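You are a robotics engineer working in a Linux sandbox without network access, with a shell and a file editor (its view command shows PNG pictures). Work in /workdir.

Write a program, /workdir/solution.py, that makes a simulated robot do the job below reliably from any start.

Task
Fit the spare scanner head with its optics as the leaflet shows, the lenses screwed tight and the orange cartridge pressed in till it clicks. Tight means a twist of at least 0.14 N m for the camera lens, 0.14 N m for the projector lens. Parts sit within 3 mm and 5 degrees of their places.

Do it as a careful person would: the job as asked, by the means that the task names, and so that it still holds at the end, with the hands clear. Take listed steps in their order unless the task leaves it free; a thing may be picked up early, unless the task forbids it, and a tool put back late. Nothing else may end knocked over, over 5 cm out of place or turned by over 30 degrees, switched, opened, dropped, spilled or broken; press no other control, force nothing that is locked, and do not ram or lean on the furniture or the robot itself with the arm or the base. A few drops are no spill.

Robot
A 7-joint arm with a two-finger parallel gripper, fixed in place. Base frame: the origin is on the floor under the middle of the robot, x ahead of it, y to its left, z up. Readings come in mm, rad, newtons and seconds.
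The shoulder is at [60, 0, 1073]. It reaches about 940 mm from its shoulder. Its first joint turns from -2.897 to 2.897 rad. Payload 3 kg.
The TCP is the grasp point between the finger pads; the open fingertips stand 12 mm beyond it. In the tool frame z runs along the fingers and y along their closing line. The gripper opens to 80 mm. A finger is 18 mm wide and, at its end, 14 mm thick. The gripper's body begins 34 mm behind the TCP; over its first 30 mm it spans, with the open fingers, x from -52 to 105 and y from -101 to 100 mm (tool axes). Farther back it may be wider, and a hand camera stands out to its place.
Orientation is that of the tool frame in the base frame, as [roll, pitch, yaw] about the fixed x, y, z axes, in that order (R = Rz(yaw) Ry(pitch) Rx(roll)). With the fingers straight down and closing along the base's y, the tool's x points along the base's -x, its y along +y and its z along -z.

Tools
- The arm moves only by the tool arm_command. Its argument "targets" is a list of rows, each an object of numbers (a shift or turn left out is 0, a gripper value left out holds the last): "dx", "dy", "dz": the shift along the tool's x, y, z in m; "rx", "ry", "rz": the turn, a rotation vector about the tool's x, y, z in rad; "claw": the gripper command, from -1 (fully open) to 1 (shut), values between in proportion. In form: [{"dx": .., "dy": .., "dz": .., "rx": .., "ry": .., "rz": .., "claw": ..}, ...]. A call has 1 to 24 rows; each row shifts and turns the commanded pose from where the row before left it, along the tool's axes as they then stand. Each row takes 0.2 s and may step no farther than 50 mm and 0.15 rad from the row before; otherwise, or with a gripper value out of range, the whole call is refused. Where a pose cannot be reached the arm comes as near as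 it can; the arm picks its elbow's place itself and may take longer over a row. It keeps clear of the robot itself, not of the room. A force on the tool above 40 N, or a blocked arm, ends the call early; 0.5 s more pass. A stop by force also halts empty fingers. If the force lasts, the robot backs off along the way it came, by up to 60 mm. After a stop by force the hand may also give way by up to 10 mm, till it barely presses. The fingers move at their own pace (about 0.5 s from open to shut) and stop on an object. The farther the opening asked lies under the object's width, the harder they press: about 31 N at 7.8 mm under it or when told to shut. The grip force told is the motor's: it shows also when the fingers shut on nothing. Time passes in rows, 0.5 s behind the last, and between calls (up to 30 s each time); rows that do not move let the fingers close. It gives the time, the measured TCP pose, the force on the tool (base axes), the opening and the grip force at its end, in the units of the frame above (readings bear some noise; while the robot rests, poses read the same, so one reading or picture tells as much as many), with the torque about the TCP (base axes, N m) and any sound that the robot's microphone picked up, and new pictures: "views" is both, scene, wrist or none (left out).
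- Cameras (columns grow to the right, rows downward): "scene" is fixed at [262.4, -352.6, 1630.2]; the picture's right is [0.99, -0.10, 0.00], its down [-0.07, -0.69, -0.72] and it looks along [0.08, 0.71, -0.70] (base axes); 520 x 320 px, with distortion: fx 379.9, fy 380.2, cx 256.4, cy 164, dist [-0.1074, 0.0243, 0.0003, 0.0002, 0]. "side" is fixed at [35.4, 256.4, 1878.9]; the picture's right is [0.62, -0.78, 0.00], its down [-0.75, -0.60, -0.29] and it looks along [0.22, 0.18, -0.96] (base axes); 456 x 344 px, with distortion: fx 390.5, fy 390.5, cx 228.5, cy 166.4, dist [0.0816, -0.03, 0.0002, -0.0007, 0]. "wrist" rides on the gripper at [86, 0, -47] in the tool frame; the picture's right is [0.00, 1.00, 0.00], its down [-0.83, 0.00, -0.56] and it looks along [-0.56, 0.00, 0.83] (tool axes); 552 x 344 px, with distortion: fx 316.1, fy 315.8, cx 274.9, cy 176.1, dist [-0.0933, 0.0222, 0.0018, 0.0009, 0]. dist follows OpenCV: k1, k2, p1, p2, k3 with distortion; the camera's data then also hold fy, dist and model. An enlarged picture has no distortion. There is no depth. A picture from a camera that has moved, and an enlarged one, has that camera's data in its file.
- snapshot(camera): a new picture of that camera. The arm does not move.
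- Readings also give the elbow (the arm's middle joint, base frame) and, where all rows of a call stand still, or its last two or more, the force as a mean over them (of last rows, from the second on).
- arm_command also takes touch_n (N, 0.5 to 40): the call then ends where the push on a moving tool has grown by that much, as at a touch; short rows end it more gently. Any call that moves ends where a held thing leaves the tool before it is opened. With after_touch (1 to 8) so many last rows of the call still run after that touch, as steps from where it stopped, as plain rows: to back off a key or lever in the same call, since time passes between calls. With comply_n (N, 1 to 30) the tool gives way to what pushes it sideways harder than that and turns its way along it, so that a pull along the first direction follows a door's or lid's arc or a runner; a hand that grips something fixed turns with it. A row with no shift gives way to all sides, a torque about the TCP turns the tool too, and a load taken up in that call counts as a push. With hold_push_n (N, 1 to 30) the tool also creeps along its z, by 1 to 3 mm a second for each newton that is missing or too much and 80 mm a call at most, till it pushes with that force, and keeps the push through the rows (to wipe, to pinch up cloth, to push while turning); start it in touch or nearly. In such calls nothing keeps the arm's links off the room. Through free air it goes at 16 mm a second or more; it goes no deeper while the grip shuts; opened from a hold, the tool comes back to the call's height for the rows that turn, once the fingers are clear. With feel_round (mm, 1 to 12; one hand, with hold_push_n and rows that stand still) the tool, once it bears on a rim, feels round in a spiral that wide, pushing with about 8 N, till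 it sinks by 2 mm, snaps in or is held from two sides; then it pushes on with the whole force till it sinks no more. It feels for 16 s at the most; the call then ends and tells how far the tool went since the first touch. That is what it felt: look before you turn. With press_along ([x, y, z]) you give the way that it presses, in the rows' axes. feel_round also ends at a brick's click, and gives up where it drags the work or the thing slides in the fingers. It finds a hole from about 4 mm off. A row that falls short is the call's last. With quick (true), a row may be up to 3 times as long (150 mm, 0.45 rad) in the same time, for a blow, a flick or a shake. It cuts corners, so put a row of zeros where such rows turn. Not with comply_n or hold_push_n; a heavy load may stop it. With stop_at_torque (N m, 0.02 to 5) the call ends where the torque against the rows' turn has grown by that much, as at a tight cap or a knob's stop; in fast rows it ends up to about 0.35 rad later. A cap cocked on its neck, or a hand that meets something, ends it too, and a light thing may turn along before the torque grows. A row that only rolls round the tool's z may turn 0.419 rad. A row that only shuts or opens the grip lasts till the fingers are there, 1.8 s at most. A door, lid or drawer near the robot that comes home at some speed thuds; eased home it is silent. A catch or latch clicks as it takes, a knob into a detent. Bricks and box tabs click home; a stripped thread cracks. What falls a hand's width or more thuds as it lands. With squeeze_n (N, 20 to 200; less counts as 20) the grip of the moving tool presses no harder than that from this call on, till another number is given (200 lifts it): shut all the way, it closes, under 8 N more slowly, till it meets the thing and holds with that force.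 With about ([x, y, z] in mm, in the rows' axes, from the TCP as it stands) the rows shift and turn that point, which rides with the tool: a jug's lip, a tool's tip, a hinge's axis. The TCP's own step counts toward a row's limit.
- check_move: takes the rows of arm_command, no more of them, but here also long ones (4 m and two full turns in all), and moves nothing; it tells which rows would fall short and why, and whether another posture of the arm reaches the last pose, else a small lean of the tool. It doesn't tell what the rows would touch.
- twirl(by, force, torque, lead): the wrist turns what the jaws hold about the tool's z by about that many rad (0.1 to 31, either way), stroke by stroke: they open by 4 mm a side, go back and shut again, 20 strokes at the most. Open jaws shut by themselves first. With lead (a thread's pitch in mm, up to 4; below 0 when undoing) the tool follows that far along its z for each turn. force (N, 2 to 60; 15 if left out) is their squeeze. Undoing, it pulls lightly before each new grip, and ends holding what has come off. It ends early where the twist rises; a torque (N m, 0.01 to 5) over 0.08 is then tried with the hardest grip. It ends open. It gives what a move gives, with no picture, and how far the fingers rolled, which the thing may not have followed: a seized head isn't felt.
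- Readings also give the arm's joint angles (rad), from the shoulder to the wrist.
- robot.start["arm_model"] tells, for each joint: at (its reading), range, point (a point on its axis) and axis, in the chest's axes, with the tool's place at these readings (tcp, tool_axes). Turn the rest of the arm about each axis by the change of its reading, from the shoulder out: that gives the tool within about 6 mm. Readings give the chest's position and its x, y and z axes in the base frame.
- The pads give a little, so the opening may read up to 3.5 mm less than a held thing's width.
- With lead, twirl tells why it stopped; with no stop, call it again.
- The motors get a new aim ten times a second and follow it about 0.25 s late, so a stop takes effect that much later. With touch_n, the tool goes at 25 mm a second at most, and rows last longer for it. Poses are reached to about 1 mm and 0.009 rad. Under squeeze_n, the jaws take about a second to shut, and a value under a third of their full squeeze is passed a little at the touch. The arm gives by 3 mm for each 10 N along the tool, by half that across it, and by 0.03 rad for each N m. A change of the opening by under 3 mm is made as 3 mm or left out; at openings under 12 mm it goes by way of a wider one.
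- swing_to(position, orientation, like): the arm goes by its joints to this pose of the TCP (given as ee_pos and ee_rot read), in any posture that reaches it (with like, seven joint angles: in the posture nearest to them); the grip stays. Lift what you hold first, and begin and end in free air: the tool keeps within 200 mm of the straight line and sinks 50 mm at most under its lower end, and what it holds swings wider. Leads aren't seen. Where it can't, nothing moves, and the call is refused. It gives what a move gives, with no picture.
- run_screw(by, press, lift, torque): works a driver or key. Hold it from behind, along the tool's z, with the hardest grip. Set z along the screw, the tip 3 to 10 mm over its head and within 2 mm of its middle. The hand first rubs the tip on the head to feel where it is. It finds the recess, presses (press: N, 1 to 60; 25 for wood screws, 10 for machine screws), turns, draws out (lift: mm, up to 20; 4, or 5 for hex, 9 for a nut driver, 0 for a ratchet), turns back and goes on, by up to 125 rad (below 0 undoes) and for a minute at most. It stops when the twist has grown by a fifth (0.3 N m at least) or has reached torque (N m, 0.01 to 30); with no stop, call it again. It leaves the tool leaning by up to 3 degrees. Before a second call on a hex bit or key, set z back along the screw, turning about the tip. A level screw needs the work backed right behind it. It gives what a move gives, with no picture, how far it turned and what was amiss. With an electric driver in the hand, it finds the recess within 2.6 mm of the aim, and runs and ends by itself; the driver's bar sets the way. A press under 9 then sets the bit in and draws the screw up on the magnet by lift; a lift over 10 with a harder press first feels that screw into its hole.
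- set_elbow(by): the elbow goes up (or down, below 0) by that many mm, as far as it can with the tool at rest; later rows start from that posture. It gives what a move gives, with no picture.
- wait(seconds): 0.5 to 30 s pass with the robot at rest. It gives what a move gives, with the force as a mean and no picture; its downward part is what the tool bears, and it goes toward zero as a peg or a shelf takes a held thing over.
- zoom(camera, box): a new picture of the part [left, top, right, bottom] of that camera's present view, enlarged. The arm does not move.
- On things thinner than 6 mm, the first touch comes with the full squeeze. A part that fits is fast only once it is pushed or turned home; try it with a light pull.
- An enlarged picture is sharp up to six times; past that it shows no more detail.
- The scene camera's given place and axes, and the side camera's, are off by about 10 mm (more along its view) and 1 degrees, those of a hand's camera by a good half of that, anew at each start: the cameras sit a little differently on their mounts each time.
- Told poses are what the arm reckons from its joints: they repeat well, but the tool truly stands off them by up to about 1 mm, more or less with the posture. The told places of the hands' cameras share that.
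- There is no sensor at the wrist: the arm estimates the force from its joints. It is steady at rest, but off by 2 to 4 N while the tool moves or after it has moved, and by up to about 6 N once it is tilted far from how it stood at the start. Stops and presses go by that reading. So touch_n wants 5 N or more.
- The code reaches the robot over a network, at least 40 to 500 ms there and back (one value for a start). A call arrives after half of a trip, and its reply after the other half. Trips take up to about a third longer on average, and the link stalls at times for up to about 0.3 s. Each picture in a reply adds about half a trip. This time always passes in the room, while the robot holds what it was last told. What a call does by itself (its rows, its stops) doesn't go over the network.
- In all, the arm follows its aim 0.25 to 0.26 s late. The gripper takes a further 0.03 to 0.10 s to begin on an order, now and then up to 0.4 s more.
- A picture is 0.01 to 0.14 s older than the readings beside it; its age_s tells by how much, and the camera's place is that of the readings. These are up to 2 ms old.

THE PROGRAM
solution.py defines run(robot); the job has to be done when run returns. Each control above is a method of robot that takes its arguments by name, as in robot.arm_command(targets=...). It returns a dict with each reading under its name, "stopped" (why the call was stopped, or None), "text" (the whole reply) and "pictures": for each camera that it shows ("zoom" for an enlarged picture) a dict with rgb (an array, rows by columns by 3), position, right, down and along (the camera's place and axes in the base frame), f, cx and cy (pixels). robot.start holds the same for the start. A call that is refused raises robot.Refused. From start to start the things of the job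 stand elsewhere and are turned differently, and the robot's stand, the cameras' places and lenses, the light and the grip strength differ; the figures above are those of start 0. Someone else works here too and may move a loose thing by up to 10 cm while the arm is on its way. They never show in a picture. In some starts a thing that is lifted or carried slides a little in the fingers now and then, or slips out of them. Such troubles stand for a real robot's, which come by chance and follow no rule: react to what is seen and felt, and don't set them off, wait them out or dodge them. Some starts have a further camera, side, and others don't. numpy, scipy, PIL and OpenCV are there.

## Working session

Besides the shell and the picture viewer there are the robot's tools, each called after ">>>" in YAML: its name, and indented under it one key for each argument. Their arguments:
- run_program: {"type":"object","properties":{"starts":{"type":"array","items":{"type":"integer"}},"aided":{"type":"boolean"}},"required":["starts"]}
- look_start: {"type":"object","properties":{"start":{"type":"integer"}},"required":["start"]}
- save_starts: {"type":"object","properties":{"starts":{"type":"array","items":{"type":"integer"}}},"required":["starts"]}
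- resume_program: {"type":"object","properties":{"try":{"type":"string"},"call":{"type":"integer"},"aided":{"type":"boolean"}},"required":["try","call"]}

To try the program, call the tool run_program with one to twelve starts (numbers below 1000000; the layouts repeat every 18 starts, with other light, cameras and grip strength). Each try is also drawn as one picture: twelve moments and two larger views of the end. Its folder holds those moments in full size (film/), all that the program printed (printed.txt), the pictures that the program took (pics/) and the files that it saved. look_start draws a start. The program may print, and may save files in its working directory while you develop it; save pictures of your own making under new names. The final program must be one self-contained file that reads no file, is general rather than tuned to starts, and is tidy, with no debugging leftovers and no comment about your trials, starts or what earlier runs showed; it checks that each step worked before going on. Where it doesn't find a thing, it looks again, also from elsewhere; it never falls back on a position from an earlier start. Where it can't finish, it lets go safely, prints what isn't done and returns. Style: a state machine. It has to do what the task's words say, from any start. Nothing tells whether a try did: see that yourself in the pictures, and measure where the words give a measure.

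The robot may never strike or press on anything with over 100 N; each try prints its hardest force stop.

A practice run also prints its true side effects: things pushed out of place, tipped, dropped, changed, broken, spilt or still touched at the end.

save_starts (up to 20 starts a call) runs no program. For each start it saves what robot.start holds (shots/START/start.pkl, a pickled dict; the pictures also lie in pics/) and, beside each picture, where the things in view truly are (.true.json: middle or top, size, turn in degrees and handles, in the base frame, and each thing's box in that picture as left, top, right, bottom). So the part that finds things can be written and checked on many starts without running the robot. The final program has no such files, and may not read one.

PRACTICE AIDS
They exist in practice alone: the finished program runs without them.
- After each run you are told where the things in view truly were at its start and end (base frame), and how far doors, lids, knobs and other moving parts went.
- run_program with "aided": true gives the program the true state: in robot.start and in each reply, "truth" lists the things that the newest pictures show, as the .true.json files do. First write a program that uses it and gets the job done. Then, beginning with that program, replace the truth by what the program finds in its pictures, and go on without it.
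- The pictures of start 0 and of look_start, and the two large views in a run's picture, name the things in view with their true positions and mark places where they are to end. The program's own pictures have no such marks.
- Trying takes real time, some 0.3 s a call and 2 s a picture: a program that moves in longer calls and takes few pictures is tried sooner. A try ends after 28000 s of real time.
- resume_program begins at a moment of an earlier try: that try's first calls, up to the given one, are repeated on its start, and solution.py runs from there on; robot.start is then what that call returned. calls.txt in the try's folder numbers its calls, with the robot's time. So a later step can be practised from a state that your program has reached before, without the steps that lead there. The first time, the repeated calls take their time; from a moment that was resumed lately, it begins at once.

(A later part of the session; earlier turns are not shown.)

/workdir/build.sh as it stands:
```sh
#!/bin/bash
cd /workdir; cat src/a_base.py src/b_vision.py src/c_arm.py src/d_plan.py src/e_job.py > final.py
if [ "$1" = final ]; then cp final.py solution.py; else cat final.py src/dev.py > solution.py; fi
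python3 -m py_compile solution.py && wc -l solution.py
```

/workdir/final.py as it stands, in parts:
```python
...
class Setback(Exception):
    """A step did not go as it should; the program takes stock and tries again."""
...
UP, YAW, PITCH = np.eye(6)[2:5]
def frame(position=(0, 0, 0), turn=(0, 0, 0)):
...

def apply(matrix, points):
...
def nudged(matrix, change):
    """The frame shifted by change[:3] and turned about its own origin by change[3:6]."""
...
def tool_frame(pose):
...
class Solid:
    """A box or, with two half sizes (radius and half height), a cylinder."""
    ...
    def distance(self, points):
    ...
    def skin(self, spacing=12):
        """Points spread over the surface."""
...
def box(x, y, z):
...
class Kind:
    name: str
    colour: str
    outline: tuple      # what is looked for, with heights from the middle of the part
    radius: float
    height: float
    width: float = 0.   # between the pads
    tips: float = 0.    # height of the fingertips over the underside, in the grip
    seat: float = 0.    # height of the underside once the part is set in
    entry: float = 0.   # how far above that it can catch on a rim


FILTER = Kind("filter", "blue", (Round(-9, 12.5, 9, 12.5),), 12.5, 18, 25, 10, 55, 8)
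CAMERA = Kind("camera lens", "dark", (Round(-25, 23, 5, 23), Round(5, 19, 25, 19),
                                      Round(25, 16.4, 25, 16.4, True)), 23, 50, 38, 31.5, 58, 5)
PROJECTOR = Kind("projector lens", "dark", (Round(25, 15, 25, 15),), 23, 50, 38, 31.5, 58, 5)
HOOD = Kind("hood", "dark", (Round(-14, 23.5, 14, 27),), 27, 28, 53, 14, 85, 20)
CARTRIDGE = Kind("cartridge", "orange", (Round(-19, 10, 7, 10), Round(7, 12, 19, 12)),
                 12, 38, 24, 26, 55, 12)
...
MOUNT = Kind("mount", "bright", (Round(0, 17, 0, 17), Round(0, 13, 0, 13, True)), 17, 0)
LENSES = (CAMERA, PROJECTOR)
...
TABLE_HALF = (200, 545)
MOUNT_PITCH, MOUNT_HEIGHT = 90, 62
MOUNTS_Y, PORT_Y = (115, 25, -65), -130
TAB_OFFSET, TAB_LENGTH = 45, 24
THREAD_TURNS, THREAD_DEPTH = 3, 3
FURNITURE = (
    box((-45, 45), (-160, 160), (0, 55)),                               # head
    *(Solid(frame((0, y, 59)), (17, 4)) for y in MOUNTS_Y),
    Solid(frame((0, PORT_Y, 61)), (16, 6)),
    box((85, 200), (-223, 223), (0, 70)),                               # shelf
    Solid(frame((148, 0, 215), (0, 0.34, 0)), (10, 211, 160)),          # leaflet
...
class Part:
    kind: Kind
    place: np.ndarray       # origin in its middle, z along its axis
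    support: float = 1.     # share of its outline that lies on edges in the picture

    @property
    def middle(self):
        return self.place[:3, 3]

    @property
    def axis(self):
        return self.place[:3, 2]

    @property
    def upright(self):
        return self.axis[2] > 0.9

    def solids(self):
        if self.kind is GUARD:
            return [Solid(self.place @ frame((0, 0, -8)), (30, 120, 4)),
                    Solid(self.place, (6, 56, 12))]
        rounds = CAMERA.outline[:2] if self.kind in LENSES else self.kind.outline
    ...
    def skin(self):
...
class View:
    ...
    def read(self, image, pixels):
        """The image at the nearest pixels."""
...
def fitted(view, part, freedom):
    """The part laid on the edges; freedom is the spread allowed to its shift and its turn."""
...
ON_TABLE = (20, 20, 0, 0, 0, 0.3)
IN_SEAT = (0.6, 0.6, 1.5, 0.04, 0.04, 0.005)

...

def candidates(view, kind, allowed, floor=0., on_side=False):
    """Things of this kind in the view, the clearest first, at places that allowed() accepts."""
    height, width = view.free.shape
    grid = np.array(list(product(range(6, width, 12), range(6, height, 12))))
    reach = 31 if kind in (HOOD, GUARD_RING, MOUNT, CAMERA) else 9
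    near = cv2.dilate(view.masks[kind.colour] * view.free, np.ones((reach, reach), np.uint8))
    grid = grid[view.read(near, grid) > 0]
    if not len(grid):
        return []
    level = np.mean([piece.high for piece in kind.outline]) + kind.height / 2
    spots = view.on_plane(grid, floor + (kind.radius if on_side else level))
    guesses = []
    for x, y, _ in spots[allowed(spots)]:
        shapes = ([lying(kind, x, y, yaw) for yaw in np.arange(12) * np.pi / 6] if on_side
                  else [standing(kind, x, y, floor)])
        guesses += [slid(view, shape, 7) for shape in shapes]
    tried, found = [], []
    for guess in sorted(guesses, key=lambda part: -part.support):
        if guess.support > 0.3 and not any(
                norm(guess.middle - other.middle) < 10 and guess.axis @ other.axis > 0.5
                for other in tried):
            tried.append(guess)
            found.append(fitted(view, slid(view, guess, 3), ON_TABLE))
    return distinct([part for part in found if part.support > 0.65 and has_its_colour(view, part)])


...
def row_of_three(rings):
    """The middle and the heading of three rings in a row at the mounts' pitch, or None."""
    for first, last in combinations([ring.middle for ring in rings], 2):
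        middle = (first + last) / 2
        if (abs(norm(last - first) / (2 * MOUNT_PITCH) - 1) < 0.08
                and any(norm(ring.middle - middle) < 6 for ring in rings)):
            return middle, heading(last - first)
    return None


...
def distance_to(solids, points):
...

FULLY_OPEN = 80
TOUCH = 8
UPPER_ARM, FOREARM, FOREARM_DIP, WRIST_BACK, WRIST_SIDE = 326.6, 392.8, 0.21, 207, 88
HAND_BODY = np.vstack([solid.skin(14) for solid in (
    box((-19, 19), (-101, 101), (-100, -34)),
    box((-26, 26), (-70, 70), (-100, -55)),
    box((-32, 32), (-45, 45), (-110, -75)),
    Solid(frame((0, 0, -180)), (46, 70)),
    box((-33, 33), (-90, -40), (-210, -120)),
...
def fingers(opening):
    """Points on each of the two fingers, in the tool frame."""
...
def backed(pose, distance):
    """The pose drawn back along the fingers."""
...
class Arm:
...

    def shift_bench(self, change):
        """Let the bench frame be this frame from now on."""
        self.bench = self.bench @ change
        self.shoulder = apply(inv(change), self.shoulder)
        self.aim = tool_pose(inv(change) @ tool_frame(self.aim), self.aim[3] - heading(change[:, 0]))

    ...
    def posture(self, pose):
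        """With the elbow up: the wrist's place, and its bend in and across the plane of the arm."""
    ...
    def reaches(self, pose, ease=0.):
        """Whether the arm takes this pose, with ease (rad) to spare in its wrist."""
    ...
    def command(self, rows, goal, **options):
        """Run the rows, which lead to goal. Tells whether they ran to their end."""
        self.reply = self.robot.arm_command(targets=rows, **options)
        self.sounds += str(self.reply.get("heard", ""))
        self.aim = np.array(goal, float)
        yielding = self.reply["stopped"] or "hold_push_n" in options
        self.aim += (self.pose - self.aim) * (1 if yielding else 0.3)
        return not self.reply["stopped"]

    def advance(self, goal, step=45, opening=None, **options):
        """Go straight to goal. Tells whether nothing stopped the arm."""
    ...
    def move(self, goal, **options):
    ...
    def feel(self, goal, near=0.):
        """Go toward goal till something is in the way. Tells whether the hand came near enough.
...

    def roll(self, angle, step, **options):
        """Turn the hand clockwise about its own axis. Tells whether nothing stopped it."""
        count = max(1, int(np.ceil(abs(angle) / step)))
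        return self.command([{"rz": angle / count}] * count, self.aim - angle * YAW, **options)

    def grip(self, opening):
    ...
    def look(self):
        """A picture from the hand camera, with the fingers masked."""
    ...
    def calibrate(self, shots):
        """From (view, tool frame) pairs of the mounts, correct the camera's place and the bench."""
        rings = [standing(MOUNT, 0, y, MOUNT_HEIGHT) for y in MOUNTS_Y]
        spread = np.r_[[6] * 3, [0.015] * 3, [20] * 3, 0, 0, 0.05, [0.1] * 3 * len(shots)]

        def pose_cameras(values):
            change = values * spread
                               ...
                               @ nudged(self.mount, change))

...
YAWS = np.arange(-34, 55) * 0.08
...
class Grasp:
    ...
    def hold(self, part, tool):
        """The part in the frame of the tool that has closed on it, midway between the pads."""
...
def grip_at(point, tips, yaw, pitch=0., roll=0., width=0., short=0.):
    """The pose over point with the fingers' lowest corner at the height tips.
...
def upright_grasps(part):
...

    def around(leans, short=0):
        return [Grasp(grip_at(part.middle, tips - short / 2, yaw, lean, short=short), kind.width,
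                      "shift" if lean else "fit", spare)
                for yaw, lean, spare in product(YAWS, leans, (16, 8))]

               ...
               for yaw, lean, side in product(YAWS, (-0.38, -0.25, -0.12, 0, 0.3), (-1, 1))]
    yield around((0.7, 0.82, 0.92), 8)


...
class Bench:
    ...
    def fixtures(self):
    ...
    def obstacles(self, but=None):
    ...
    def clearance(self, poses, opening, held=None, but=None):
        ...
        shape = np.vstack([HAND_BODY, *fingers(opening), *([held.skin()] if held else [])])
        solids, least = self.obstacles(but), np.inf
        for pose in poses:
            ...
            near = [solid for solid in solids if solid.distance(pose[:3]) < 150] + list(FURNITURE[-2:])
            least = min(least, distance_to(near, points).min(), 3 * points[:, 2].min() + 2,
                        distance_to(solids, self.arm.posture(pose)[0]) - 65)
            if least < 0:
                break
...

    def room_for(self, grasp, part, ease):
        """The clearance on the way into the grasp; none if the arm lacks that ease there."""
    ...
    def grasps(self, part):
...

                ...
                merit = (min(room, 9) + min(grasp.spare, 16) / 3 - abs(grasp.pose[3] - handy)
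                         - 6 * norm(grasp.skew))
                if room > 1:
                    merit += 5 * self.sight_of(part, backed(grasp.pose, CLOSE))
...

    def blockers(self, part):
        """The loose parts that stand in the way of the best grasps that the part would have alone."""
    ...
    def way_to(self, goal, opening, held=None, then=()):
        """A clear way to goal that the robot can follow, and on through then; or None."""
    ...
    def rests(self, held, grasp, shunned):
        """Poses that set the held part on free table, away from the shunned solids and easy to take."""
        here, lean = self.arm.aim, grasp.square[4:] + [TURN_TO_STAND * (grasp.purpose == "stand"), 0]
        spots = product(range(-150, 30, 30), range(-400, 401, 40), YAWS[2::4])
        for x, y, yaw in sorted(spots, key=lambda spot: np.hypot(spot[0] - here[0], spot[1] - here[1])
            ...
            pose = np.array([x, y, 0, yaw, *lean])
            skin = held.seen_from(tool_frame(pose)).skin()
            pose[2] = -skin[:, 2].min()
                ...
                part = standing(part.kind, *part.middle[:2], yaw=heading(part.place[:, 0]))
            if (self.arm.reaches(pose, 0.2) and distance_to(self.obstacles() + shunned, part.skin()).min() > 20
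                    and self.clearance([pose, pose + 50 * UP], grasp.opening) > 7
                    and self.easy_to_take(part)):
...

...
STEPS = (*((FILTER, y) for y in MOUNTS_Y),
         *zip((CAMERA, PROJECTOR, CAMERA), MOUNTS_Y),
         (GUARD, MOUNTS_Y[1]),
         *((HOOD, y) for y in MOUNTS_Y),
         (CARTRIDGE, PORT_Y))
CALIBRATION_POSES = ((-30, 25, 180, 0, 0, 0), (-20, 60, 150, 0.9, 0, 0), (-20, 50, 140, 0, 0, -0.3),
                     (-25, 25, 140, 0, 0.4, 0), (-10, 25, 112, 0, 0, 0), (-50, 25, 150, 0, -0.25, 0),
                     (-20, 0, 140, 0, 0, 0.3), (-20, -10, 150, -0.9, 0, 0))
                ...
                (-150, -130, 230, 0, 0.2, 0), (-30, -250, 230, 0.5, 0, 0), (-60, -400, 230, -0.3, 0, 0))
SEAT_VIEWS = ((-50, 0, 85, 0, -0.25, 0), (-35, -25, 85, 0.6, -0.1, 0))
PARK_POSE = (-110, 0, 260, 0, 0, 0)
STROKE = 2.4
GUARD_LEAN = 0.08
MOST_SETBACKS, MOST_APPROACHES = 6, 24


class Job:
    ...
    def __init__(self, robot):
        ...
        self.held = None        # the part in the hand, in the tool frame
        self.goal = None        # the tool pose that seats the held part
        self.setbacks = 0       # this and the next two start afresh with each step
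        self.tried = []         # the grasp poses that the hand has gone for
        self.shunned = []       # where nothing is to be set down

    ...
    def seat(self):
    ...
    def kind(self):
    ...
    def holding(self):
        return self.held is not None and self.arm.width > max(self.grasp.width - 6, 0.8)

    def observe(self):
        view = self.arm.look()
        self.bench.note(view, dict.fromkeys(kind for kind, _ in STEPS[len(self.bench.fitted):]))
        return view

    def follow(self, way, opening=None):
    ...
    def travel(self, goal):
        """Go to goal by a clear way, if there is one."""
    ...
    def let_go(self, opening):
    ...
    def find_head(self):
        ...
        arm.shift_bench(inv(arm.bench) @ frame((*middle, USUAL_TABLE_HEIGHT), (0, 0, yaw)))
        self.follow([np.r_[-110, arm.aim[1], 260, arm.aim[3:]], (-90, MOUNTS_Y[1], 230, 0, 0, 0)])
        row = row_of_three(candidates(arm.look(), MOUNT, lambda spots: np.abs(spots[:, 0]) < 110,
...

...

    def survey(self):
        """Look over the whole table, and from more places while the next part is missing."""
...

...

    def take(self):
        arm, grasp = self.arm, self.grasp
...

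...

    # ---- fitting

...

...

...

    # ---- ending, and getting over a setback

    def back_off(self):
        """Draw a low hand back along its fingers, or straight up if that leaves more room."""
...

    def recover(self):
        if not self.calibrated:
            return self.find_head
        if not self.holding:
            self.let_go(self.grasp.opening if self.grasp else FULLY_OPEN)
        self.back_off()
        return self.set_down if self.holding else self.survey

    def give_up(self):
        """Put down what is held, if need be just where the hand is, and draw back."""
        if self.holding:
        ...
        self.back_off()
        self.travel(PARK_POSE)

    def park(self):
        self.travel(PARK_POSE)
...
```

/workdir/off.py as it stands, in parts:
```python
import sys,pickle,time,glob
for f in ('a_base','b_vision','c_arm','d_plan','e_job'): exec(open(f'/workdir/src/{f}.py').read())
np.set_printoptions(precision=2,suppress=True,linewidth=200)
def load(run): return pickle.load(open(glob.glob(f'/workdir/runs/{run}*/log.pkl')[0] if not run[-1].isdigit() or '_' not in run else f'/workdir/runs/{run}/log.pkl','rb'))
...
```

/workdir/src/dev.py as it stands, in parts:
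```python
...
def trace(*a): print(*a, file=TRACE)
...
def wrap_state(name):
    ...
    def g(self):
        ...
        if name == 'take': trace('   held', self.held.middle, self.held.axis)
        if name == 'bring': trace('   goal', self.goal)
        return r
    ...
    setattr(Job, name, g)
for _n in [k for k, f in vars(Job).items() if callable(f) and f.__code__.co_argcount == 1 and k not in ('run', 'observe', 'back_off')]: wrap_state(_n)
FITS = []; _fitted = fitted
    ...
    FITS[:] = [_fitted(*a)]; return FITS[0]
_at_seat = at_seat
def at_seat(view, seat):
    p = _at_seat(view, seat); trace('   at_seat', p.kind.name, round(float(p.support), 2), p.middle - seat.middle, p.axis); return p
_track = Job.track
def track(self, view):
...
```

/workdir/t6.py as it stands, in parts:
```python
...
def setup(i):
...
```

```bash
cd /workdir && cp -r src src_v3 && python3 - <<'E'
import re
def sub(f,a,b,n=1):
    s=open(f).read(); assert s.count(a)>=1,(f,a); 
    if n==1: assert s.count(a)==1,(f,a,s.count(a))
    open(f,'w').write(s.replace(a,b))
A,B,C,D,J,V=[f'src/{x}.py' for x in ('a_base','b_vision','c_arm','d_plan','e_job','dev')]
# kinds
sub(A,'''    entry: float = 0.   # how far above that it can catch on a rim
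''','''    entry: float = 0.   # how far above that it can catch on a rim
    rim: float = 0.     # the opening at which the fingertips bear on its top edge
''')
sub(A,'12.5, 18, 25, 10, 55, 8)','12.5, 18, 25, 10, 55, 8, 19)')
sub(A,'23, 50, 38, 31.5, 58, 5)','23, 50, 38, 32.5, 58, 5, 32)',2)
sub(A,'27, 28, 53, 14, 85, 20)','27, 28, 53, 14, 85, 20, 44)')
sub(A,'MOUNT_PITCH, MOUNT_HEIGHT = 90, 62','HEAD_HEIGHT, MOUNT_HEIGHT, MOUNT_PITCH = 55, 62, 90')
sub(A,'box((-45, 45), (-160, 160), (0, 55)),                               # head','box((-45, 45), (-160, 160), (0, HEAD_HEIGHT)),                      # head')
# vision
s=open(B).read(); i=s.index('IN_SEAT = '); j=s.index('def candidates'); s=s[:i]+'\n\n'+s[j:]; open(B,'w').write(s)
sub(B,'- 1) < 0.08','- 1) < 0.04')
# arm
sub(C,'[20] * 3, 0, 0, 0.05,','20, 20, 0.15, 0, 0, 0.05,')
# plan
sub(D,'''        return [Grasp(grip_at(part.middle, tips - short / 2, yaw, lean, short=short), kind.width,
                      "shift" if lean else "fit", spare)
''','''        deeper = 5 * (kind in (FILTER, HOOD) and any(leans))
        return [Grasp(grip_at(part.middle, tips - deeper, yaw, lean, short=short), kind.width,
                      "shift" if lean else "fit", spare)
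''')
sub(D,'''    yield around((0.7, 0.82, 0.92), 8)
''','''    for short in (3, 6):
        yield around((0.55, 0.7, 0.82, 0.92, 1.0), short)
''')
sub(D,'''            least = min(least, distance_to(near, points).min(), 3 * points[:, 2].min() + 2,
                        distance_to(solids, self.arm.posture(pose)[0]) - 65)
''','''            wrist, _, across = self.arm.posture(pose)
            least = min(least, distance_to(near, points).min(), 3 * points[:, 2].min() + 2,
                        distance_to(solids, wrist - [0, 0, WRIST_SAG * across ** 2]) - WRIST_RADIUS)
''')
sub(C,'HAND_BODY = ','WRIST_RADIUS, WRIST_SAG = 65, 130     # a hand that leans sideways lets the wrist sink\nHAND_BODY = ')
sub(D,'''            if (self.arm.reaches(pose, 0.2) and distance_to(self.obstacles() + shunned, part.skin()).min() > 20
''','''            if (self.arm.reaches(pose, 0.2) and abs(self.arm.posture(pose)[2]) < 0.4
                    and distance_to(self.obstacles() + shunned, part.skin()).min() > 20
''')
sub(D,'''                         - 6 * norm(grasp.skew))
''','''                         - 6 * norm(grasp.skew) - 2 * abs(self.arm.posture(grasp.pose)[2]))
''')
# dev
s=open(V).read(); i=s.index('_at_seat = '); j=s.index('_track = '); s=s[:i]+s[j:]; open(V,'w').write(s)
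E
time (for l in "0 1 2" "3 4 5" "6 7 8" "9 10 11" "12 13 14" "15 16 17"; do python3 plan_test.py $l > v/pt_${l%% *}.txt 2>&1 & done; wait); cat v/pt_{0,3,6,9,12,15}.txt; nproc
```

```text
0
   43
   s
   filt[ 82. 478.] shift [ 0.  -0.2  0. ] w25+16 room 17  -> [  0. 400.] 0.0
   cart[-110. -283.] shift [0.28 0.   0.  ] w24+16 room 9  -> [ -90. -280.] -1.3
1
   54
   s
   filt[ 29. 211.] shift [2.  0.4 0. ] w25+16 room 9  -> [  0. 280.] 1.3
   hood[ 127. -276.] shift [-2.4  0.7  0. ] w53+16 room 7  -> [   0. -280.] -1.3
   cart[-138. -151.] shift [-0.79  0.    0.  ] w24+16 room 9  -> [-150. -160.] -1.9
2
   41
   s
   filt[104. 320.] shift [2.56 0.4  0.  ] w25+16 room 16  -> [  0. 280.] 2.2
   hood[  28. -201.] shift [ 1.04 -0.38  0.  ] w53+16 room 5  -> [   0. -240.] 1.0
3
   48
   s
   filt[128. 272.] shift [2.4 0.7 0. ] w25+16 room 9  -> [  0. 320.] 1.3
   cart[  97. -285.] shift [ 0.44 -0.3  -0.15] w38+16 room 10  -> [   0. -360.] 1.0
4
   46
   s
   cart[ -75. -214.] shift [-0.26 -0.3   0.  ] w24+16 room 9  -> [   0. -400.] -1.6
5
   42
   s
   hood[ 115. -265.] shift [ 1.28 -0.38  0.12] w6+16 room 9  -> [   0. -240.] 1.3
6
   50
   s
   proj[ 91. 304.] shift [-0.16 -0.38  0.  ] w38+16 room 11  -> [  0. 320.] -0.3
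   hood[ 124. -264.] shift [ 1.28 -0.38  0.53] w6+16 room 5  -> [ -60. -240.] 1.3
7
   63
   s
   filt[ 82. 264.] shift [-0.64 -0.2   0.  ] w25+16 room 6  -> [  0. 360.] -0.6
   cart[-172.   22.] shift [-0.  0.  0.] w38+16 room 9  -> [-150. -200.] 2.9
8
   30
   s
   hood[  99. -379.] shift [ 0.   -0.38  0.  ] w53+16 room 29  -> [   0. -360.] 0.0
   cart[-167. -325.] shift [-0.31  0.    0.  ] w24+16 room 9  -> [-120. -320.] -0.3
9
   40
   s
10
   38
   s
   hood[ 110. -282.] shift [-2.64  0.4   0.  ] w53+16 room 4  -> [   0. -280.] -2.6
11
   54
   s
   filt[ 13. 448.] shift [ 0.  -0.2  0. ] w25+16 room 17  -> [  0. 400.] 0.0
   came[134. 262.] shift [2.32 1.   0.  ] w38+8 room 5  -> [-90. 200.] 1.0
   hood[ 117. -301.] shift [ 0.64 -0.2   0.  ] w53+16 room 11  -> [   0. -240.] 1.0
12
   43
   s
13
   43
   s
   filt[ 27. 216.] shift [-1.12 -0.2   0.  ] w25+16 room 8  -> [  0. 240.] -1.0
   guar[-124.  -57.] fit [1.85 0.   0.  ] w12+16 room 6 
   hood[ 126. -287.] shift [-2.4  0.7  0. ] w53+16 room 11  -> [ -30. -280.] -1.3
14
   50
   s
   filt[148. 380.] shift [3.2  0.82 0.  ] w25+16 room 11 HARD
   NO REST
   hood[  86. -317.] shift [-1.04 -0.2   0.  ] w53+16 room 19  -> [   0. -320.] -1.0
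   cart[-84. -36.] shift [-0.52 -0.3  -0.15] w38+16 room 9  -> [-150. -120.] 2.6
15
   47
   s
   proj[139. 311.] shift [-0.48 -0.38  0.  ] w38+16 room 8  -> [  0. 360.] 0.3
   cart[ 115. -307.] shift [ 0.37 -0.38 -0.15] w38+16 room 7  -> [   0. -320.] 0.6
16
   41
   s
   cart[ 103. -245.] shift [ 1.47 -0.4   0.25] w38+16 room 8  -> [   0. -280.] 0.3
17
   44
   s
   filt[154. 297.] NONE
   guar[-143.  -13.] fit [1.54 0.   0.  ] w12+16 room 6 
   cart[ -89. -253.] shift [0.24 0.   0.  ] w24+16 room 9  -> [ -90. -280.] 1.0
2
real	2m24.730s
user	4m42.809s
sys	0m0.299s
```

```bash
cd /workdir && cat > t14.py <<'E'
exec(open('/workdir/t6.py').read().split("if __name__")[0])
for i,xy in ((14,(148,380)),(17,(154,297))):
  arm,b,parts=setup(i); part=min(parts,key=lambda p:norm(p.middle[:2]-xy)); print(part.kind.name,part.middle,arm.shoulder)
  b.loose=parts
  for tips,w,short in ((10,25,0),(5,25,0),(10,25,3),(5,25,3),(5,25,6),(5,25,8)):
    res=[]
    for yaw,lean,roll,sp in product(YAWS,(-.38,-.2,0,.2,.4,.55,.7,.82,.92,1.0),(0,),(8,)):
      g=Grasp(grip_at(part.middle,tips,yaw,lean,roll,w,short=short),w,'shift',sp); r=b.room_for(g,part,-.6)
      if r>0: res.append((round(r,1),round(yaw,1),lean,round(arm.posture(g.pose)[2],2),bool(b.room_for(g,part,0))))
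    print(tips,w,short,len(res),[tuple(map(float,r)) for r in sorted(res,reverse=True)[:3]],'| easy',[tuple(map(float,r)) for r in sorted(res,reverse=True) if r[4]][:2])
E
time python3 t14.py; grep -h "target filter.*shift" runs/015_start14/trace.txt runs/015_start17/trace.txt runs/016_start32/trace.txt
```

```text
filter [147.79 379.72   9.  ] [-657.33   42.43  333.1 ]
10 25 0 9 [(12.3, 3.0, 0.92, -0.39, 0.0), (5.3, 3.1, 0.82, -0.29, 0.0), (4.7, 3.2, 0.82, -0.23, 0.0)] | easy []
5 25 0 7 [(7.9, 3.0, 0.92, -0.39, 0.0), (5.3, 3.1, 0.82, -0.29, 0.0), (4.7, 3.2, 0.82, -0.23, 0.0)] | easy []
10 25 3 10 [(11.3, 3.0, 0.92, -0.39, 0.0), (8.3, 3.1, 0.82, -0.29, 0.0), (7.7, 3.2, 0.82, -0.23, 0.0)] | easy [(5.9, 2.9, 0.82, -0.47, 1.0)]
5 25 3 8 [(8.3, 3.1, 0.82, -0.29, 0.0), (7.7, 3.2, 0.82, -0.23, 0.0), (7.2, 3.0, 0.82, -0.35, 0.0)] | easy [(3.2, 2.9, 0.82, -0.47, 1.0)]
5 25 6 9 [(11.3, 3.1, 0.82, -0.29, 0.0), (10.7, 3.2, 0.82, -0.23, 0.0), (10.2, 3.0, 0.82, -0.35, 0.0)] | easy [(2.5, 2.9, 0.82, -0.47, 1.0)]
5 25 8 15 [(13.3, 3.1, 0.82, -0.29, 0.0), (12.7, 3.2, 0.82, -0.23, 0.0), (12.2, 3.0, 0.82, -0.35, 0.0)] | easy [(2.5, 2.9, 0.82, -0.47, 1.0), (1.1, 3.1, 0.7, -0.26, 1.0)]
filter [154. 297.   9.] [-539.9  -65.   333.1]
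10 25 0 0 [] | easy []
5 25 0 0 [] | easy []
10 25 3 0 [] | easy []
5 25 3 0 [] | easy []
5 25 6 0 [] | easy []
5 25 8 0 [] | easy []
   target filter [146.76 380.23   9.  ] [0. 0. 1.] shift [138.8  381.04  20.77   3.04   0.82  -0.  ] 25 16
   target filter [154.04 297.12   9.  ] [0. 0. 1.] shift [147.36 301.51  20.43   2.56   0.92   0.  ] 25 16
   target filter [148.56 379.55   9.  ] [0. 0. 1.] shift [140.6  380.36  20.77   3.04   0.82  -0.  ] 25 16
real	0m6.975s
user	0m7.117s
sys	0m0.056s
```

```bash
cd /workdir && cat > ed.py <<'E'
def sub(f,a,b,n=1):
    s=open(f).read(); assert s.count(a)==n,(f,a,s.count(a))
    open(f,'w').write(s.replace(a,b))
def cut(f,a,b,new):
    s=open(f).read(); assert s.count(a)==1,(a,s.count(a)); i=s.index(a); j=s.index(b,i) if b else len(s); open(f,'w').write(s[:i]+new+s[j:])
A,B,C,D,J,V=[f'/workdir/src/{x}.py' for x in ('a_base','b_vision','c_arm','d_plan','e_job','dev')]
E
python3 - <<'E'
from ed import *
sub(D,'distance_to(solids, wrist - [0, 0, WRIST_SAG * across ** 2]) - WRIST_RADIUS)','distance_to(fixtures, wrist - [0, 0, WRIST_SAG * across ** 2]) - WRIST_RADIUS)')
sub(D,'solids, least = self.obstacles(but), np.inf','solids, fixtures, least = self.obstacles(but), self.fixtures(), np.inf')
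cut(D,'        spots = product(range(-150','            skin = held','''        poses = [np.array([x, y, 0, yaw, *lean])
                 for x, y, yaw in product(range(-150, 30, 30), range(-400, 401, 40), YAWS[2::4])]
        for pose in sorted(poses, key=lambda pose: norm((pose - here)[:2]) + 50 * abs(pose[3] - here[3])
                           + 1500 * max(abs(self.arm.posture(pose)[2]), 0.3)):
''')
sub(D,'''            if (self.arm.reaches(pose, 0.2) and abs(self.arm.posture(pose)[2]) < 0.4
''','''            if (self.arm.reaches(pose, 0.2)
''')
sub(D,'for short in (3, 6):','for short in (3, 6, 8)[:2 + (kind is FILTER)]:')
E
sed -i 's/if .stand. not in o and (.guar. not in o or .shift. not in o) or .HARD. in o/if ("guar" not in o or "shift" not in o) or "HARD" in o/' plan_test.py
time (for l in "14 16" "17 11"; do python3 plan_test.py $l > v/pt_${l%% *}.txt 2>&1 & done; wait); cat v/pt_{14,17}.txt
```

```text
14
   16
   s
   filt[148. 380.] shift [3.44 0.82 0.  ] w25+16 room 6  -> [-30. 320.] 1.6
   hood[  86. -317.] shift [-1.04 -0.2   0.  ] w53+16 room 19  -> [   0. -320.] -1.0
   cart[-84. -36.] shift [-0.52 -0.3  -0.15] w38+16 room 9  -> [-150. -120.] 2.6
   cart[-150. -120.] stand [ 0.99 -0.38  0.  ] w24+16 room 10  -> [-150. -240.] 0.0
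16
   13
   s
   cart[ 103. -245.] shift [ 1.47 -0.4   0.25] w38+16 room 8  -> [   0. -280.] 0.3
   cart[   8. -277.] stand [ 1.89 -0.38  0.  ] w24+16 room 10  -> [ -90. -280.] -0.3
17
   13
   s
   filt[154. 297.] NONE
   guar[-143.  -13.] fit [1.54 0.   0.  ] w12+16 room 6 
   cart[ -89. -253.] shift [0.24 0.   0.  ] w24+16 room 9  -> [ -90. -280.] 1.0
   cart[ -82. -269.] stand [ 0.96 -0.38  0.  ] w24+16 room 10  -> [ -90. -280.] 0.0
11
   15
   s
   filt[ 13. 448.] shift [ 0.  -0.2  0. ] w25+16 room 17  -> [  0. 400.] 0.0
   came[134. 262.] shift [2.32 1.   0.  ] w38+8 room 5  -> [-90. 200.] 1.0
   hood[ 117. -301.] shift [ 0.64 -0.2   0.  ] w53+16 room 11  -> [   0. -240.] 1.0
   cart[  27. -339.] stand [-1.34 -0.38  0.  ] w24+16 room 10  -> [ -90. -280.] -0.6
real	0m29.339s
user	0m57.820s
sys	0m0.108s
```

```bash
cd /workdir && cat > t14.py <<'E'
exec(open('/workdir/t6.py').read().split("if __name__")[0])
arm,b,parts=setup(17); part=min(parts,key=lambda p:norm(p.middle[:2]-(154,297)))
names=['head','m','m','m','port','shelf','leaflet','wall']
for tips,short,yaw,lean in ((6,8,2.56,.92),(5,8,2.56,.92),(6,6,2.56,.92),(8,6,2.56,1.0),(8,3,2.56,1.0),(8,3,2.64,1.0),(10,3,2.64,1.1),(10,0,2.64,1.1),(10,0,2.72,1.1)):
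    p=grip_at(part.middle,tips,yaw,lean,0,25,short=short); pts=apply(tool_frame(p),np.vstack([HAND_BODY,*fingers(33)]))
    w,bend,ac=arm.posture(p)
    print(tips,short,yaw,lean,{n:round(float(s.distance(pts).min()),1) for n,s in list(zip(names,FURNITURE))[5:]},'floor',pts[:,2].min().round(1),'wrist',w.round(),round(bend,2),round(ac,2),distance_to(FURNITURE,w-[0,0,130*ac**2]).round(),arm.reaches(p,-.6),arm.reaches(p))
E
python3 t14.py
```

```text
6 8 2.56 0.92 {'shelf': 6.7, 'leaflet': 19.5, 'wall': 10.2} floor 3.3 wrist [-11. 313. 180.] 0.37 -0.74 137.0 True True
5 8 2.56 0.92 {'shelf': 6.7, 'leaflet': 20.1, 'wall': 10.2} floor 2.3 wrist [-10. 313. 179.] 0.37 -0.74 137.0 True True
6 6 2.56 0.92 {'shelf': 4.7, 'leaflet': 18.2, 'wall': 8.5} floor 3.3 wrist [ -9. 312. 180.] 0.37 -0.74 135.0 True True
8 6 2.56 1.0 {'shelf': 7.4, 'leaflet': 19.9, 'wall': 10.9} floor -0.1 wrist [-16. 320. 174.] 0.31 -0.79 142.0 True True
8 3 2.56 1.0 {'shelf': 4.5, 'leaflet': 17.9, 'wall': 8.4} floor -0.1 wrist [-13. 318. 174.] 0.31 -0.79 139.0 True True
8 3 2.64 1.0 {'shelf': -1.7, 'leaflet': 12.6, 'wall': 16.2} floor -0.1 wrist [-14. 305. 174.] 0.16 -0.76 132.0 True True
10 3 2.64 1.1 {'shelf': 1.2, 'leaflet': 14.8, 'wall': 19.1} floor -4.7 wrist [-29. 311. 157.] 0.02 -0.81 144.0 True False
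10 0 2.64 1.1 {'shelf': -1.4, 'leaflet': 13.2, 'wall': 16.4} floor -4.7 wrist [-27. 309. 156.] 0.02 -0.81 141.0 True False
10 0 2.72 1.1 {'shelf': -7.9, 'leaflet': 8.9, 'wall': 20.0} floor -4.7 wrist [-34. 292. 148.] -0.13 -0.77 133.0 True False
```

```bash
cd /workdir && cat >> t14.py <<'E'
b.loose=[q for q in parts if q.kind is not FILTER or q is part]
for tips,short,yaw,lean in ((6,8,2.56,.92),(5,8,2.56,.92),(5,6,2.56,.92)):
    p=grip_at(part.middle,tips,yaw,lean,0,25,short=short)
    for d in (0,30,95):
        pts=apply(tool_frame(backed(p,d)),np.vstack([HAND_BODY,*fingers(33)]))
        print(tips,short,d,[(q.kind.name,q.middle[:2].round(),distance_to(q.solids(),pts).min().round(1)) for q in b.loose if q is not part and distance_to(q.solids(),pts).min()<10])
print([(q.kind.name,q.middle) for q in dict.fromkeys(b.blockers(part))])
E
python3 t14.py | tail -10; grep -h "   target\|loose" runs/015_start17/trace.txt | head -6 | cut -c1-330
```

```text
6 8 0 [('camera lens', array([111., 396.]), np.float64(-5.0))]
6 8 30 [('camera lens', array([111., 396.]), np.float64(0.9))]
6 8 95 []
5 8 0 [('camera lens', array([111., 396.]), np.float64(-5.0))]
5 8 30 [('camera lens', array([111., 396.]), np.float64(0.2))]
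5 8 95 []
5 6 0 [('camera lens', array([111., 396.]), np.float64(-4.3))]
5 6 30 [('camera lens', array([111., 396.]), np.float64(0.2))]
5 6 95 []
[('camera lens', array([111., 396.,  25.]))]
   loose [('proj', -44, 372), ('filt', 155, 296), ('came', -134, 451), ('filt', -21, 260), ('came', 111, 396), ('filt', -138, 225), ('hood', 30, -249), ('hood', 119, -370), ('cart', -89, -253), ('guar', -143, -13), ('hood', -104, -359)]
   target filter [-138.1   225.79    9.  ] [0. 0. 1.] fit [-138.1   225.79   22.      0.      0.      0.  ] 25 16
   target filter [-21.22 259.93   9.  ] [0. 0. 1.] fit [-21.22 259.93  22.    -0.56  -0.    -0.  ] 25 16
   target camera lens [112.1  396.38  25.  ] [0. 0. 1.] fit [112.1  396.38  43.5    0.     0.     0.  ] 38 16
   target camera lens [112.48 396.35  25.  ] [0. 0. 1.] fit [112.48 396.35  43.5    0.     0.     0.  ] 38 16
   target filter [154.04 297.12   9.  ] [0. 0. 1.] shift [147.36 301.51  20.43   2.56   0.92   0.  ] 25 16
```

```bash
cd /workdir && python3 - <<'E'
from ed import *
sub(C,'''        yielding = self.reply["stopped"] or "hold_push_n" in options
        self.aim += (self.pose - self.aim) * (1 if yielding else 0.3)
''','''        miss = self.pose - self.aim
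        yielded = self.reply["stopped"] or "hold_push_n" in options or norm(miss[:3]) > 3.5
        self.aim += miss * (1 if yielded else 0.3)
''')
sub(C,'''    def shift_bench(self''','''    @property
    def force(self):
        return self.reply["ft_force"] @ self.bench[:3, :3]

    @property
    def twist(self):
        return self.reply["ft_torque"][2]

    def shift_bench(self''')
sub(C,'''    def roll(self''','''    def push(self, force, rows, **options):
        self.command([{}] * rows, self.aim, hold_push_n=force, **options)

    def roll(self''')
sub(J,'SEAT_VIEWS = ((-50, 0, 85, 0, -0.25, 0), (-35, -25, 85, 0.6, -0.1, 0))\n','')
sub(J,'''GUARD_LEAN = 0.08
''','''GUARD_LEAN = 0.08
SEATED = 3              # how far over its seat a part may seem to stand
''')
sub(J,'''        self.goal = None        # the tool pose that seats the held part
        self.setbacks = 0       # this and the next two start afresh with each step
''','''        self.goal = None        # the tool pose that seats the part; None while no part is near its seat
        self.setbacks = 0       # this and the next three start afresh with each step
        self.turned = 0.        # how far the lens has been screwed in
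''')
sub(J,'self.arm.width > max(self.grasp.width - 6, 0.8)','self.arm.width > EMPTY')
sub(C,'FULLY_OPEN = 80\n','FULLY_OPEN, EMPTY = 80, 0.8\n')
cut(J,'        self.follow([np.r_[-110, arm.aim[1]','    def survey','''        self.follow([np.r_[-110, arm.aim[1], 260, arm.aim[3:]], (-90, MOUNTS_Y[1], 230, 0, 0, 0)], FULLY_OPEN)
        view = arm.look()
        for depth in (0, -10, 10, -20, 20, -30, 30):        # the camera's place is least sure along its view
            view.camera = arm.tool @ arm.mount @ frame((0, 0, depth))
            row = row_of_three(candidates(view, MOUNT, lambda spots: np.abs(spots[:, 0]) < 110, MOUNT_HEIGHT))
            if row:
                arm.mount = inv(arm.tool) @ view.camera
                arm.shift_bench(frame((*row[0][:2], 0), (0, 0, row[1] % np.pi - np.pi / 2))
                                @ frame((0, -MOUNTS_Y[1], 0)))
                return self.touch_head
        raise Setback("the mounts are not in sight")

    def touch_head(self):
        """Take the height of the head by touching it between two mounts."""
        arm = self.arm
        level = grip_at(np.array([0, np.mean(MOUNTS_Y[:2])]), HEAD_HEIGHT, 0)
        arm.move(level + 25 * UP, opening=0)
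        if arm.feel(level - 25 * UP):
            raise Setback("the head is not under the fingers")
        arm.push(TOUCH, 4)
        arm.shift_bench(frame((0, 0, arm.pose[2] - level[2])))
        arm.move(arm.aim + 45 * UP)
        return self.calibrate

    def calibrate(self):
        """Look at the mounts from many sides, which fixes the head's place and the camera's."""
        shots = []
        for pose in CALIBRATION_POSES:
            self.arm.move(pose, opening=FULLY_OPEN)
            shots.append((self.arm.look(), self.arm.tool))
        self.arm.calibrate(shots)
        self.arm.move(self.arm.aim + 60 * UP)
        self.calibrated, self.setbacks = True, 0
        return self.survey

''')
cut(J,'    def take(self)','    # ---- fitting','''    def pick_up(self, goal):
        """Come down round the target, close on it and draw it gently to goal."""
        arm, grasp, name = self.arm, self.grasp, self.target.kind.name
        if not arm.feel(grasp.pose, near=1.5):
            raise Setback("something is in the way of the fingers")
        arm.grip(0)
        if not max(grasp.width - 8, EMPTY) < arm.width < grasp.width + 2.5 + 30 * norm(grasp.skew):
            raise Setback(f"the fingers did not close on the {name}")
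        self.held = grasp.hold(self.target, arm.tool)
        if not arm.feel(goal, near=10) or not self.holding:
            self.let_go(grasp.opening)
            raise Setback(f"the {name} did not come along")

    def take(self):
        pose = self.grasp.pose
        self.pick_up(backed(pose, 25) + 20 * UP)
        return self.bring if self.grasp.purpose == "fit" and self.held.kind is self.kind else self.set_down

    def set_down(self):
        """Put the held part where, and the way round that, it is easy to take."""
        arm, name = self.arm, self.held.kind.name
        for _, (pose, part) in zip(range(12), self.bench.rests(self.held, self.grasp, self.shunned)):
            way = self.bench.way_to(pose + 35 * UP, arm.width, self.held, then=[pose])
            if way is not None:
                self.shunned.append(Solid(frame(part.middle), (5, 100)))
                self.follow(way)
                arm.feel(pose - 4 * UP, near=9)
                if arm.pose[2] - pose[2] > MOST_SLIDE or not self.holding:
                    raise Setback(f"the {name} did not come down on the table")
                self.let_go(self.grasp.opening)
                self.bench.loose.append(part)
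                arm.move(arm.aim + 50 * UP, step=25)
                return self.choose
        raise Setback(f"there is no free place for the {name}")

''')
sub(J,'MOST_SETBACKS, MOST_APPROACHES = 6, 24','MOST_SLIDE = 22         # how far a part may have sunk in the fingers\nMOST_SETBACKS, MOST_APPROACHES = 6, 24')
cut(J,'''        self.arm.look()
        self.arm.sounds = ""''','    # ---- ending','''        self.arm.sounds, self.turned = "", 0.
        return self.insert

    def insert(self):
        """Lower the part till it bears; where it may have caught on a rim, feel for the way in."""
        arm = self.arm
        arm.advance(self.goal - 4 * UP, step=4, touch_n=TOUCH)
        before = np.inf
        while self.holding and self.goal[2] + SEATED < arm.pose[2] < before - 1.5:
            before = arm.pose[2]
            arm.push(12, 3, feel_round=3)
            self.goal[:2] = arm.pose[:2]
        self.let_go(self.grasp.width + 10)
        return self.probe

    def probe(self):
        """Feel with the fingertips whether the part is in its seat, over it or not there at all."""
        arm, kind = self.arm, self.kind
        level = grip_at(self.goal, kind.seat + kind.height, *self.goal[3:])
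        if not self.travel(level + (kind.entry + 8) * UP):
            raise Setback(f"there is no way to the seat of the {kind.name}")
        arm.grip(kind.rim)
        arm.feel(level - 8 * UP, near=8 + SEATED)
        rise = arm.pose[2] - level[2]
        if rise < -THREAD_DEPTH - SEATED:
            self.goal = None
            raise Setback(f"the {kind.name} is not in its seat")
        if rise > SEATED:
            return self.retake
        return self.screw if kind in LENSES else self.press if kind is CARTRIDGE else self.next_step

    def retake(self):
        """Lift off the part that the fingertips have found perched, to take it afresh from the table."""
        arm, kind = self.arm, self.kind
        pose = arm.pose - (kind.height - kind.tips) * UP
        self.target = Part(kind, nudged(self.seat.place, (pose - self.goal) * UP))
        self.grasp = Grasp(pose, kind.width, "shift", skew=(0, pose[5]))
        arm.move(arm.aim + 5 * UP)
        arm.grip(self.grasp.opening)
        self.pick_up(self.goal + (kind.entry + 25) * UP)
        self.goal = None
        return self.set_down

    def screw(self):
        """Turn the lens in, stroke by stroke and slowly toward the end, till it is tight."""
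        arm, kind = self.arm, self.kind
        arm.move(arm.aim + 5 * UP)
        arm.grip(kind.width + 10)
        while self.turned < THREAD + 4 * np.pi:
            tips = kind.seat + kind.tips - THREAD_DEPTH * min(self.turned / THREAD, 1)
            arm.roll(arm.aim[3] - STROKE / 2, 0.4)
            if not arm.feel(grip_at(self.goal, tips, STROKE / 2), near=2.5):
                raise Setback("something is in the way of the fingers")
            arm.grip(0)
            if abs(arm.width - kind.width) > 4:
                raise Setback(f"the fingers did not close on the {kind.name}")
            self.stroke()
            force, twist = arm.force, arm.twist
            arm.grip(kind.width + 10)
            self.goal[:2] += np.clip(0.08 * (force - arm.force)[:2], -0.8, 0.8)
            if twist - arm.twist > TIGHT and self.turned > THREAD - 0.6:
                return self.next_step
        self.turned = THREAD - 2 * np.pi
        raise Setback(f"the {kind.name} does not come tight")

    def stroke(self):
        """One turn of the wrist; where the twist rises, it goes on in small steps till it is firm."""
        arm = self.arm
        start, idle, easy = arm.pose[3], arm.twist, THREAD - 0.8 - self.turned
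        if easy > 0.2:
            free = arm.roll(min(easy, STROKE), 0.4, stop_at_torque=0.45)
        else:
            free = arm.roll(STROKE / 2, STROKE / 47, stop_at_torque=0.35)
        for _ in range(0 if free else 14):
            arm.roll(0.02, 0.02)
            if arm.twist - idle > 2 * TIGHT:
                break
        self.turned += start - arm.pose[3]

    def press(self):
        """Push on the cartridge's cap with the shut fingers, harder each time, till it clicks."""
        arm = self.arm
        for force, deeper in ((24, 0), (30, 0), (30, 3)):
            arm.push(force, 10)
            arm.advance(arm.aim - deeper * UP, step=1)
            if "snap" in arm.sounds or "click" in arm.sounds:
                return self.next_step
        raise Setback("the cartridge did not click")

    def next_step(self):
        self.back_off()
        self.bench.fitted.append(Part(self.kind, nudged(
            self.seat.place, -THREAD_DEPTH * (self.kind in LENSES) * UP)))
        self.goal, self.setbacks, self.tried, self.shunned = None, 0, [], []
        return self.choose if len(self.bench.fitted) < len(STEPS) else self.park

''')
cut(J,'''    def recover(self)''','    def give_up','''    def recover(self):
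        if not self.holding:
            self.let_go(self.grasp.opening if self.grasp else self.arm.width)
        self.back_off()
        if self.holding:
            self.goal = None
            return self.set_down
        return self.find_head if not self.calibrated else self.survey if self.goal is None else self.probe

''')
sub(J,'''        self.travel(PARK_POSE)
        self.arm.look()
''','''        self.travel(PARK_POSE)
''')
sub(A,'THREAD_TURNS, THREAD_DEPTH = 3, 3','THREAD, THREAD_DEPTH = 3 * 2 * np.pi, 3')
sub(J,'STROKE = 2.4\n','STROKE = 2.4\nTIGHT = 0.22            # N m: the twist asked for, and a margin for the reading\n')
sub(J,'''        self.setbacks = 0       # this and the next three start afresh with each step
        self.turned = 0.        # how far the lens has been screwed in
''','''        self.turned = 0.        # how far the lens has been screwed in
        self.setbacks = 0       # this and the next two start afresh with each step
''')
sub(V,"('run', 'observe', 'back_off')","('run', 'observe', 'back_off', 'stroke')")
sub(V,"        if name == 'bring'","        if name == 'screw': trace('   turned', round(self.turned, 2), 'centre', self.goal[:2])\n        if name in ('calibrate', 'touch_head', 'find_head'): trace('   bench', self.arm.bench[:3, 3], 'mount', self.arm.mount[:3, 3])\n        if name == 'bring'")
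E
./build.sh
```

```text
1416 solution.py
```

```bash
cd /workdir && python3 - <<'E'
from ed import *
cut(J,'''    def recover(self)''','    def give_up','''    def recover(self):
        """Come free, and go on from what is in the hand, in the seat or on the table."""
        arm = self.arm
        if self.holding or (self.goal is not None and norm((arm.aim - self.goal)[:2]) > 25):
            self.goal = None
        if not self.holding:
            self.let_go(arm.width + 12 * (arm.width > EMPTY and arm.reply["finger_force"] > 5))
        self.back_off()
        if not self.calibrated:
            return self.find_head
        return self.set_down if self.holding else self.survey if self.goal is None else self.probe

''')
sub(J,'MOST_SETBACKS, MOST_APPROACHES = 6, 24','MOST_SETBACKS, MOST_APPROACHES, MOST_STROKES = 10, 24, 20')
sub(J,'while self.turned < THREAD + 4 * np.pi:','for _ in range(MOST_STROKES):')
sub(J,'        self.turned = THREAD - 2 * np.pi\n','')
sub(J,'arm.roll(STROKE / 2, STROKE / 47, stop','arm.roll(1.15, 0.05, stop')
sub(C,'20, 20, 0.15, 0, 0, 0.05,','20, 20, 0, 0, 0, 0.05,')
E
./build.sh; python3 - <<'E'
from off import *
import os
z=[]
for run in sorted(os.listdir('runs')):
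    if run[:3] in ('014','015','016'):
        L=load(run); t=[t['centre'][2] for e in L[:12] for t in e['reply'].get('truth',[]) if 'filter' in t['name']]
        z.append(L[-1]['bench'][2,3]); 
print(np.round(z,1),np.mean(z),np.std(z),t[:3])
E
```

```text
1418 solution.py
[740.  739.6 741.1 739.8 740.4 740.5 741.2 740.2 740.1 740.  739.2 740.  740.2 739.7 739.4 740.5 740.2 740.  740.  740.1 740.4 738.6 740.  740.2 739.8 740.4] 740.0637979130717 0.5108068179709008 [749.0, 749.0, 749.0]
```

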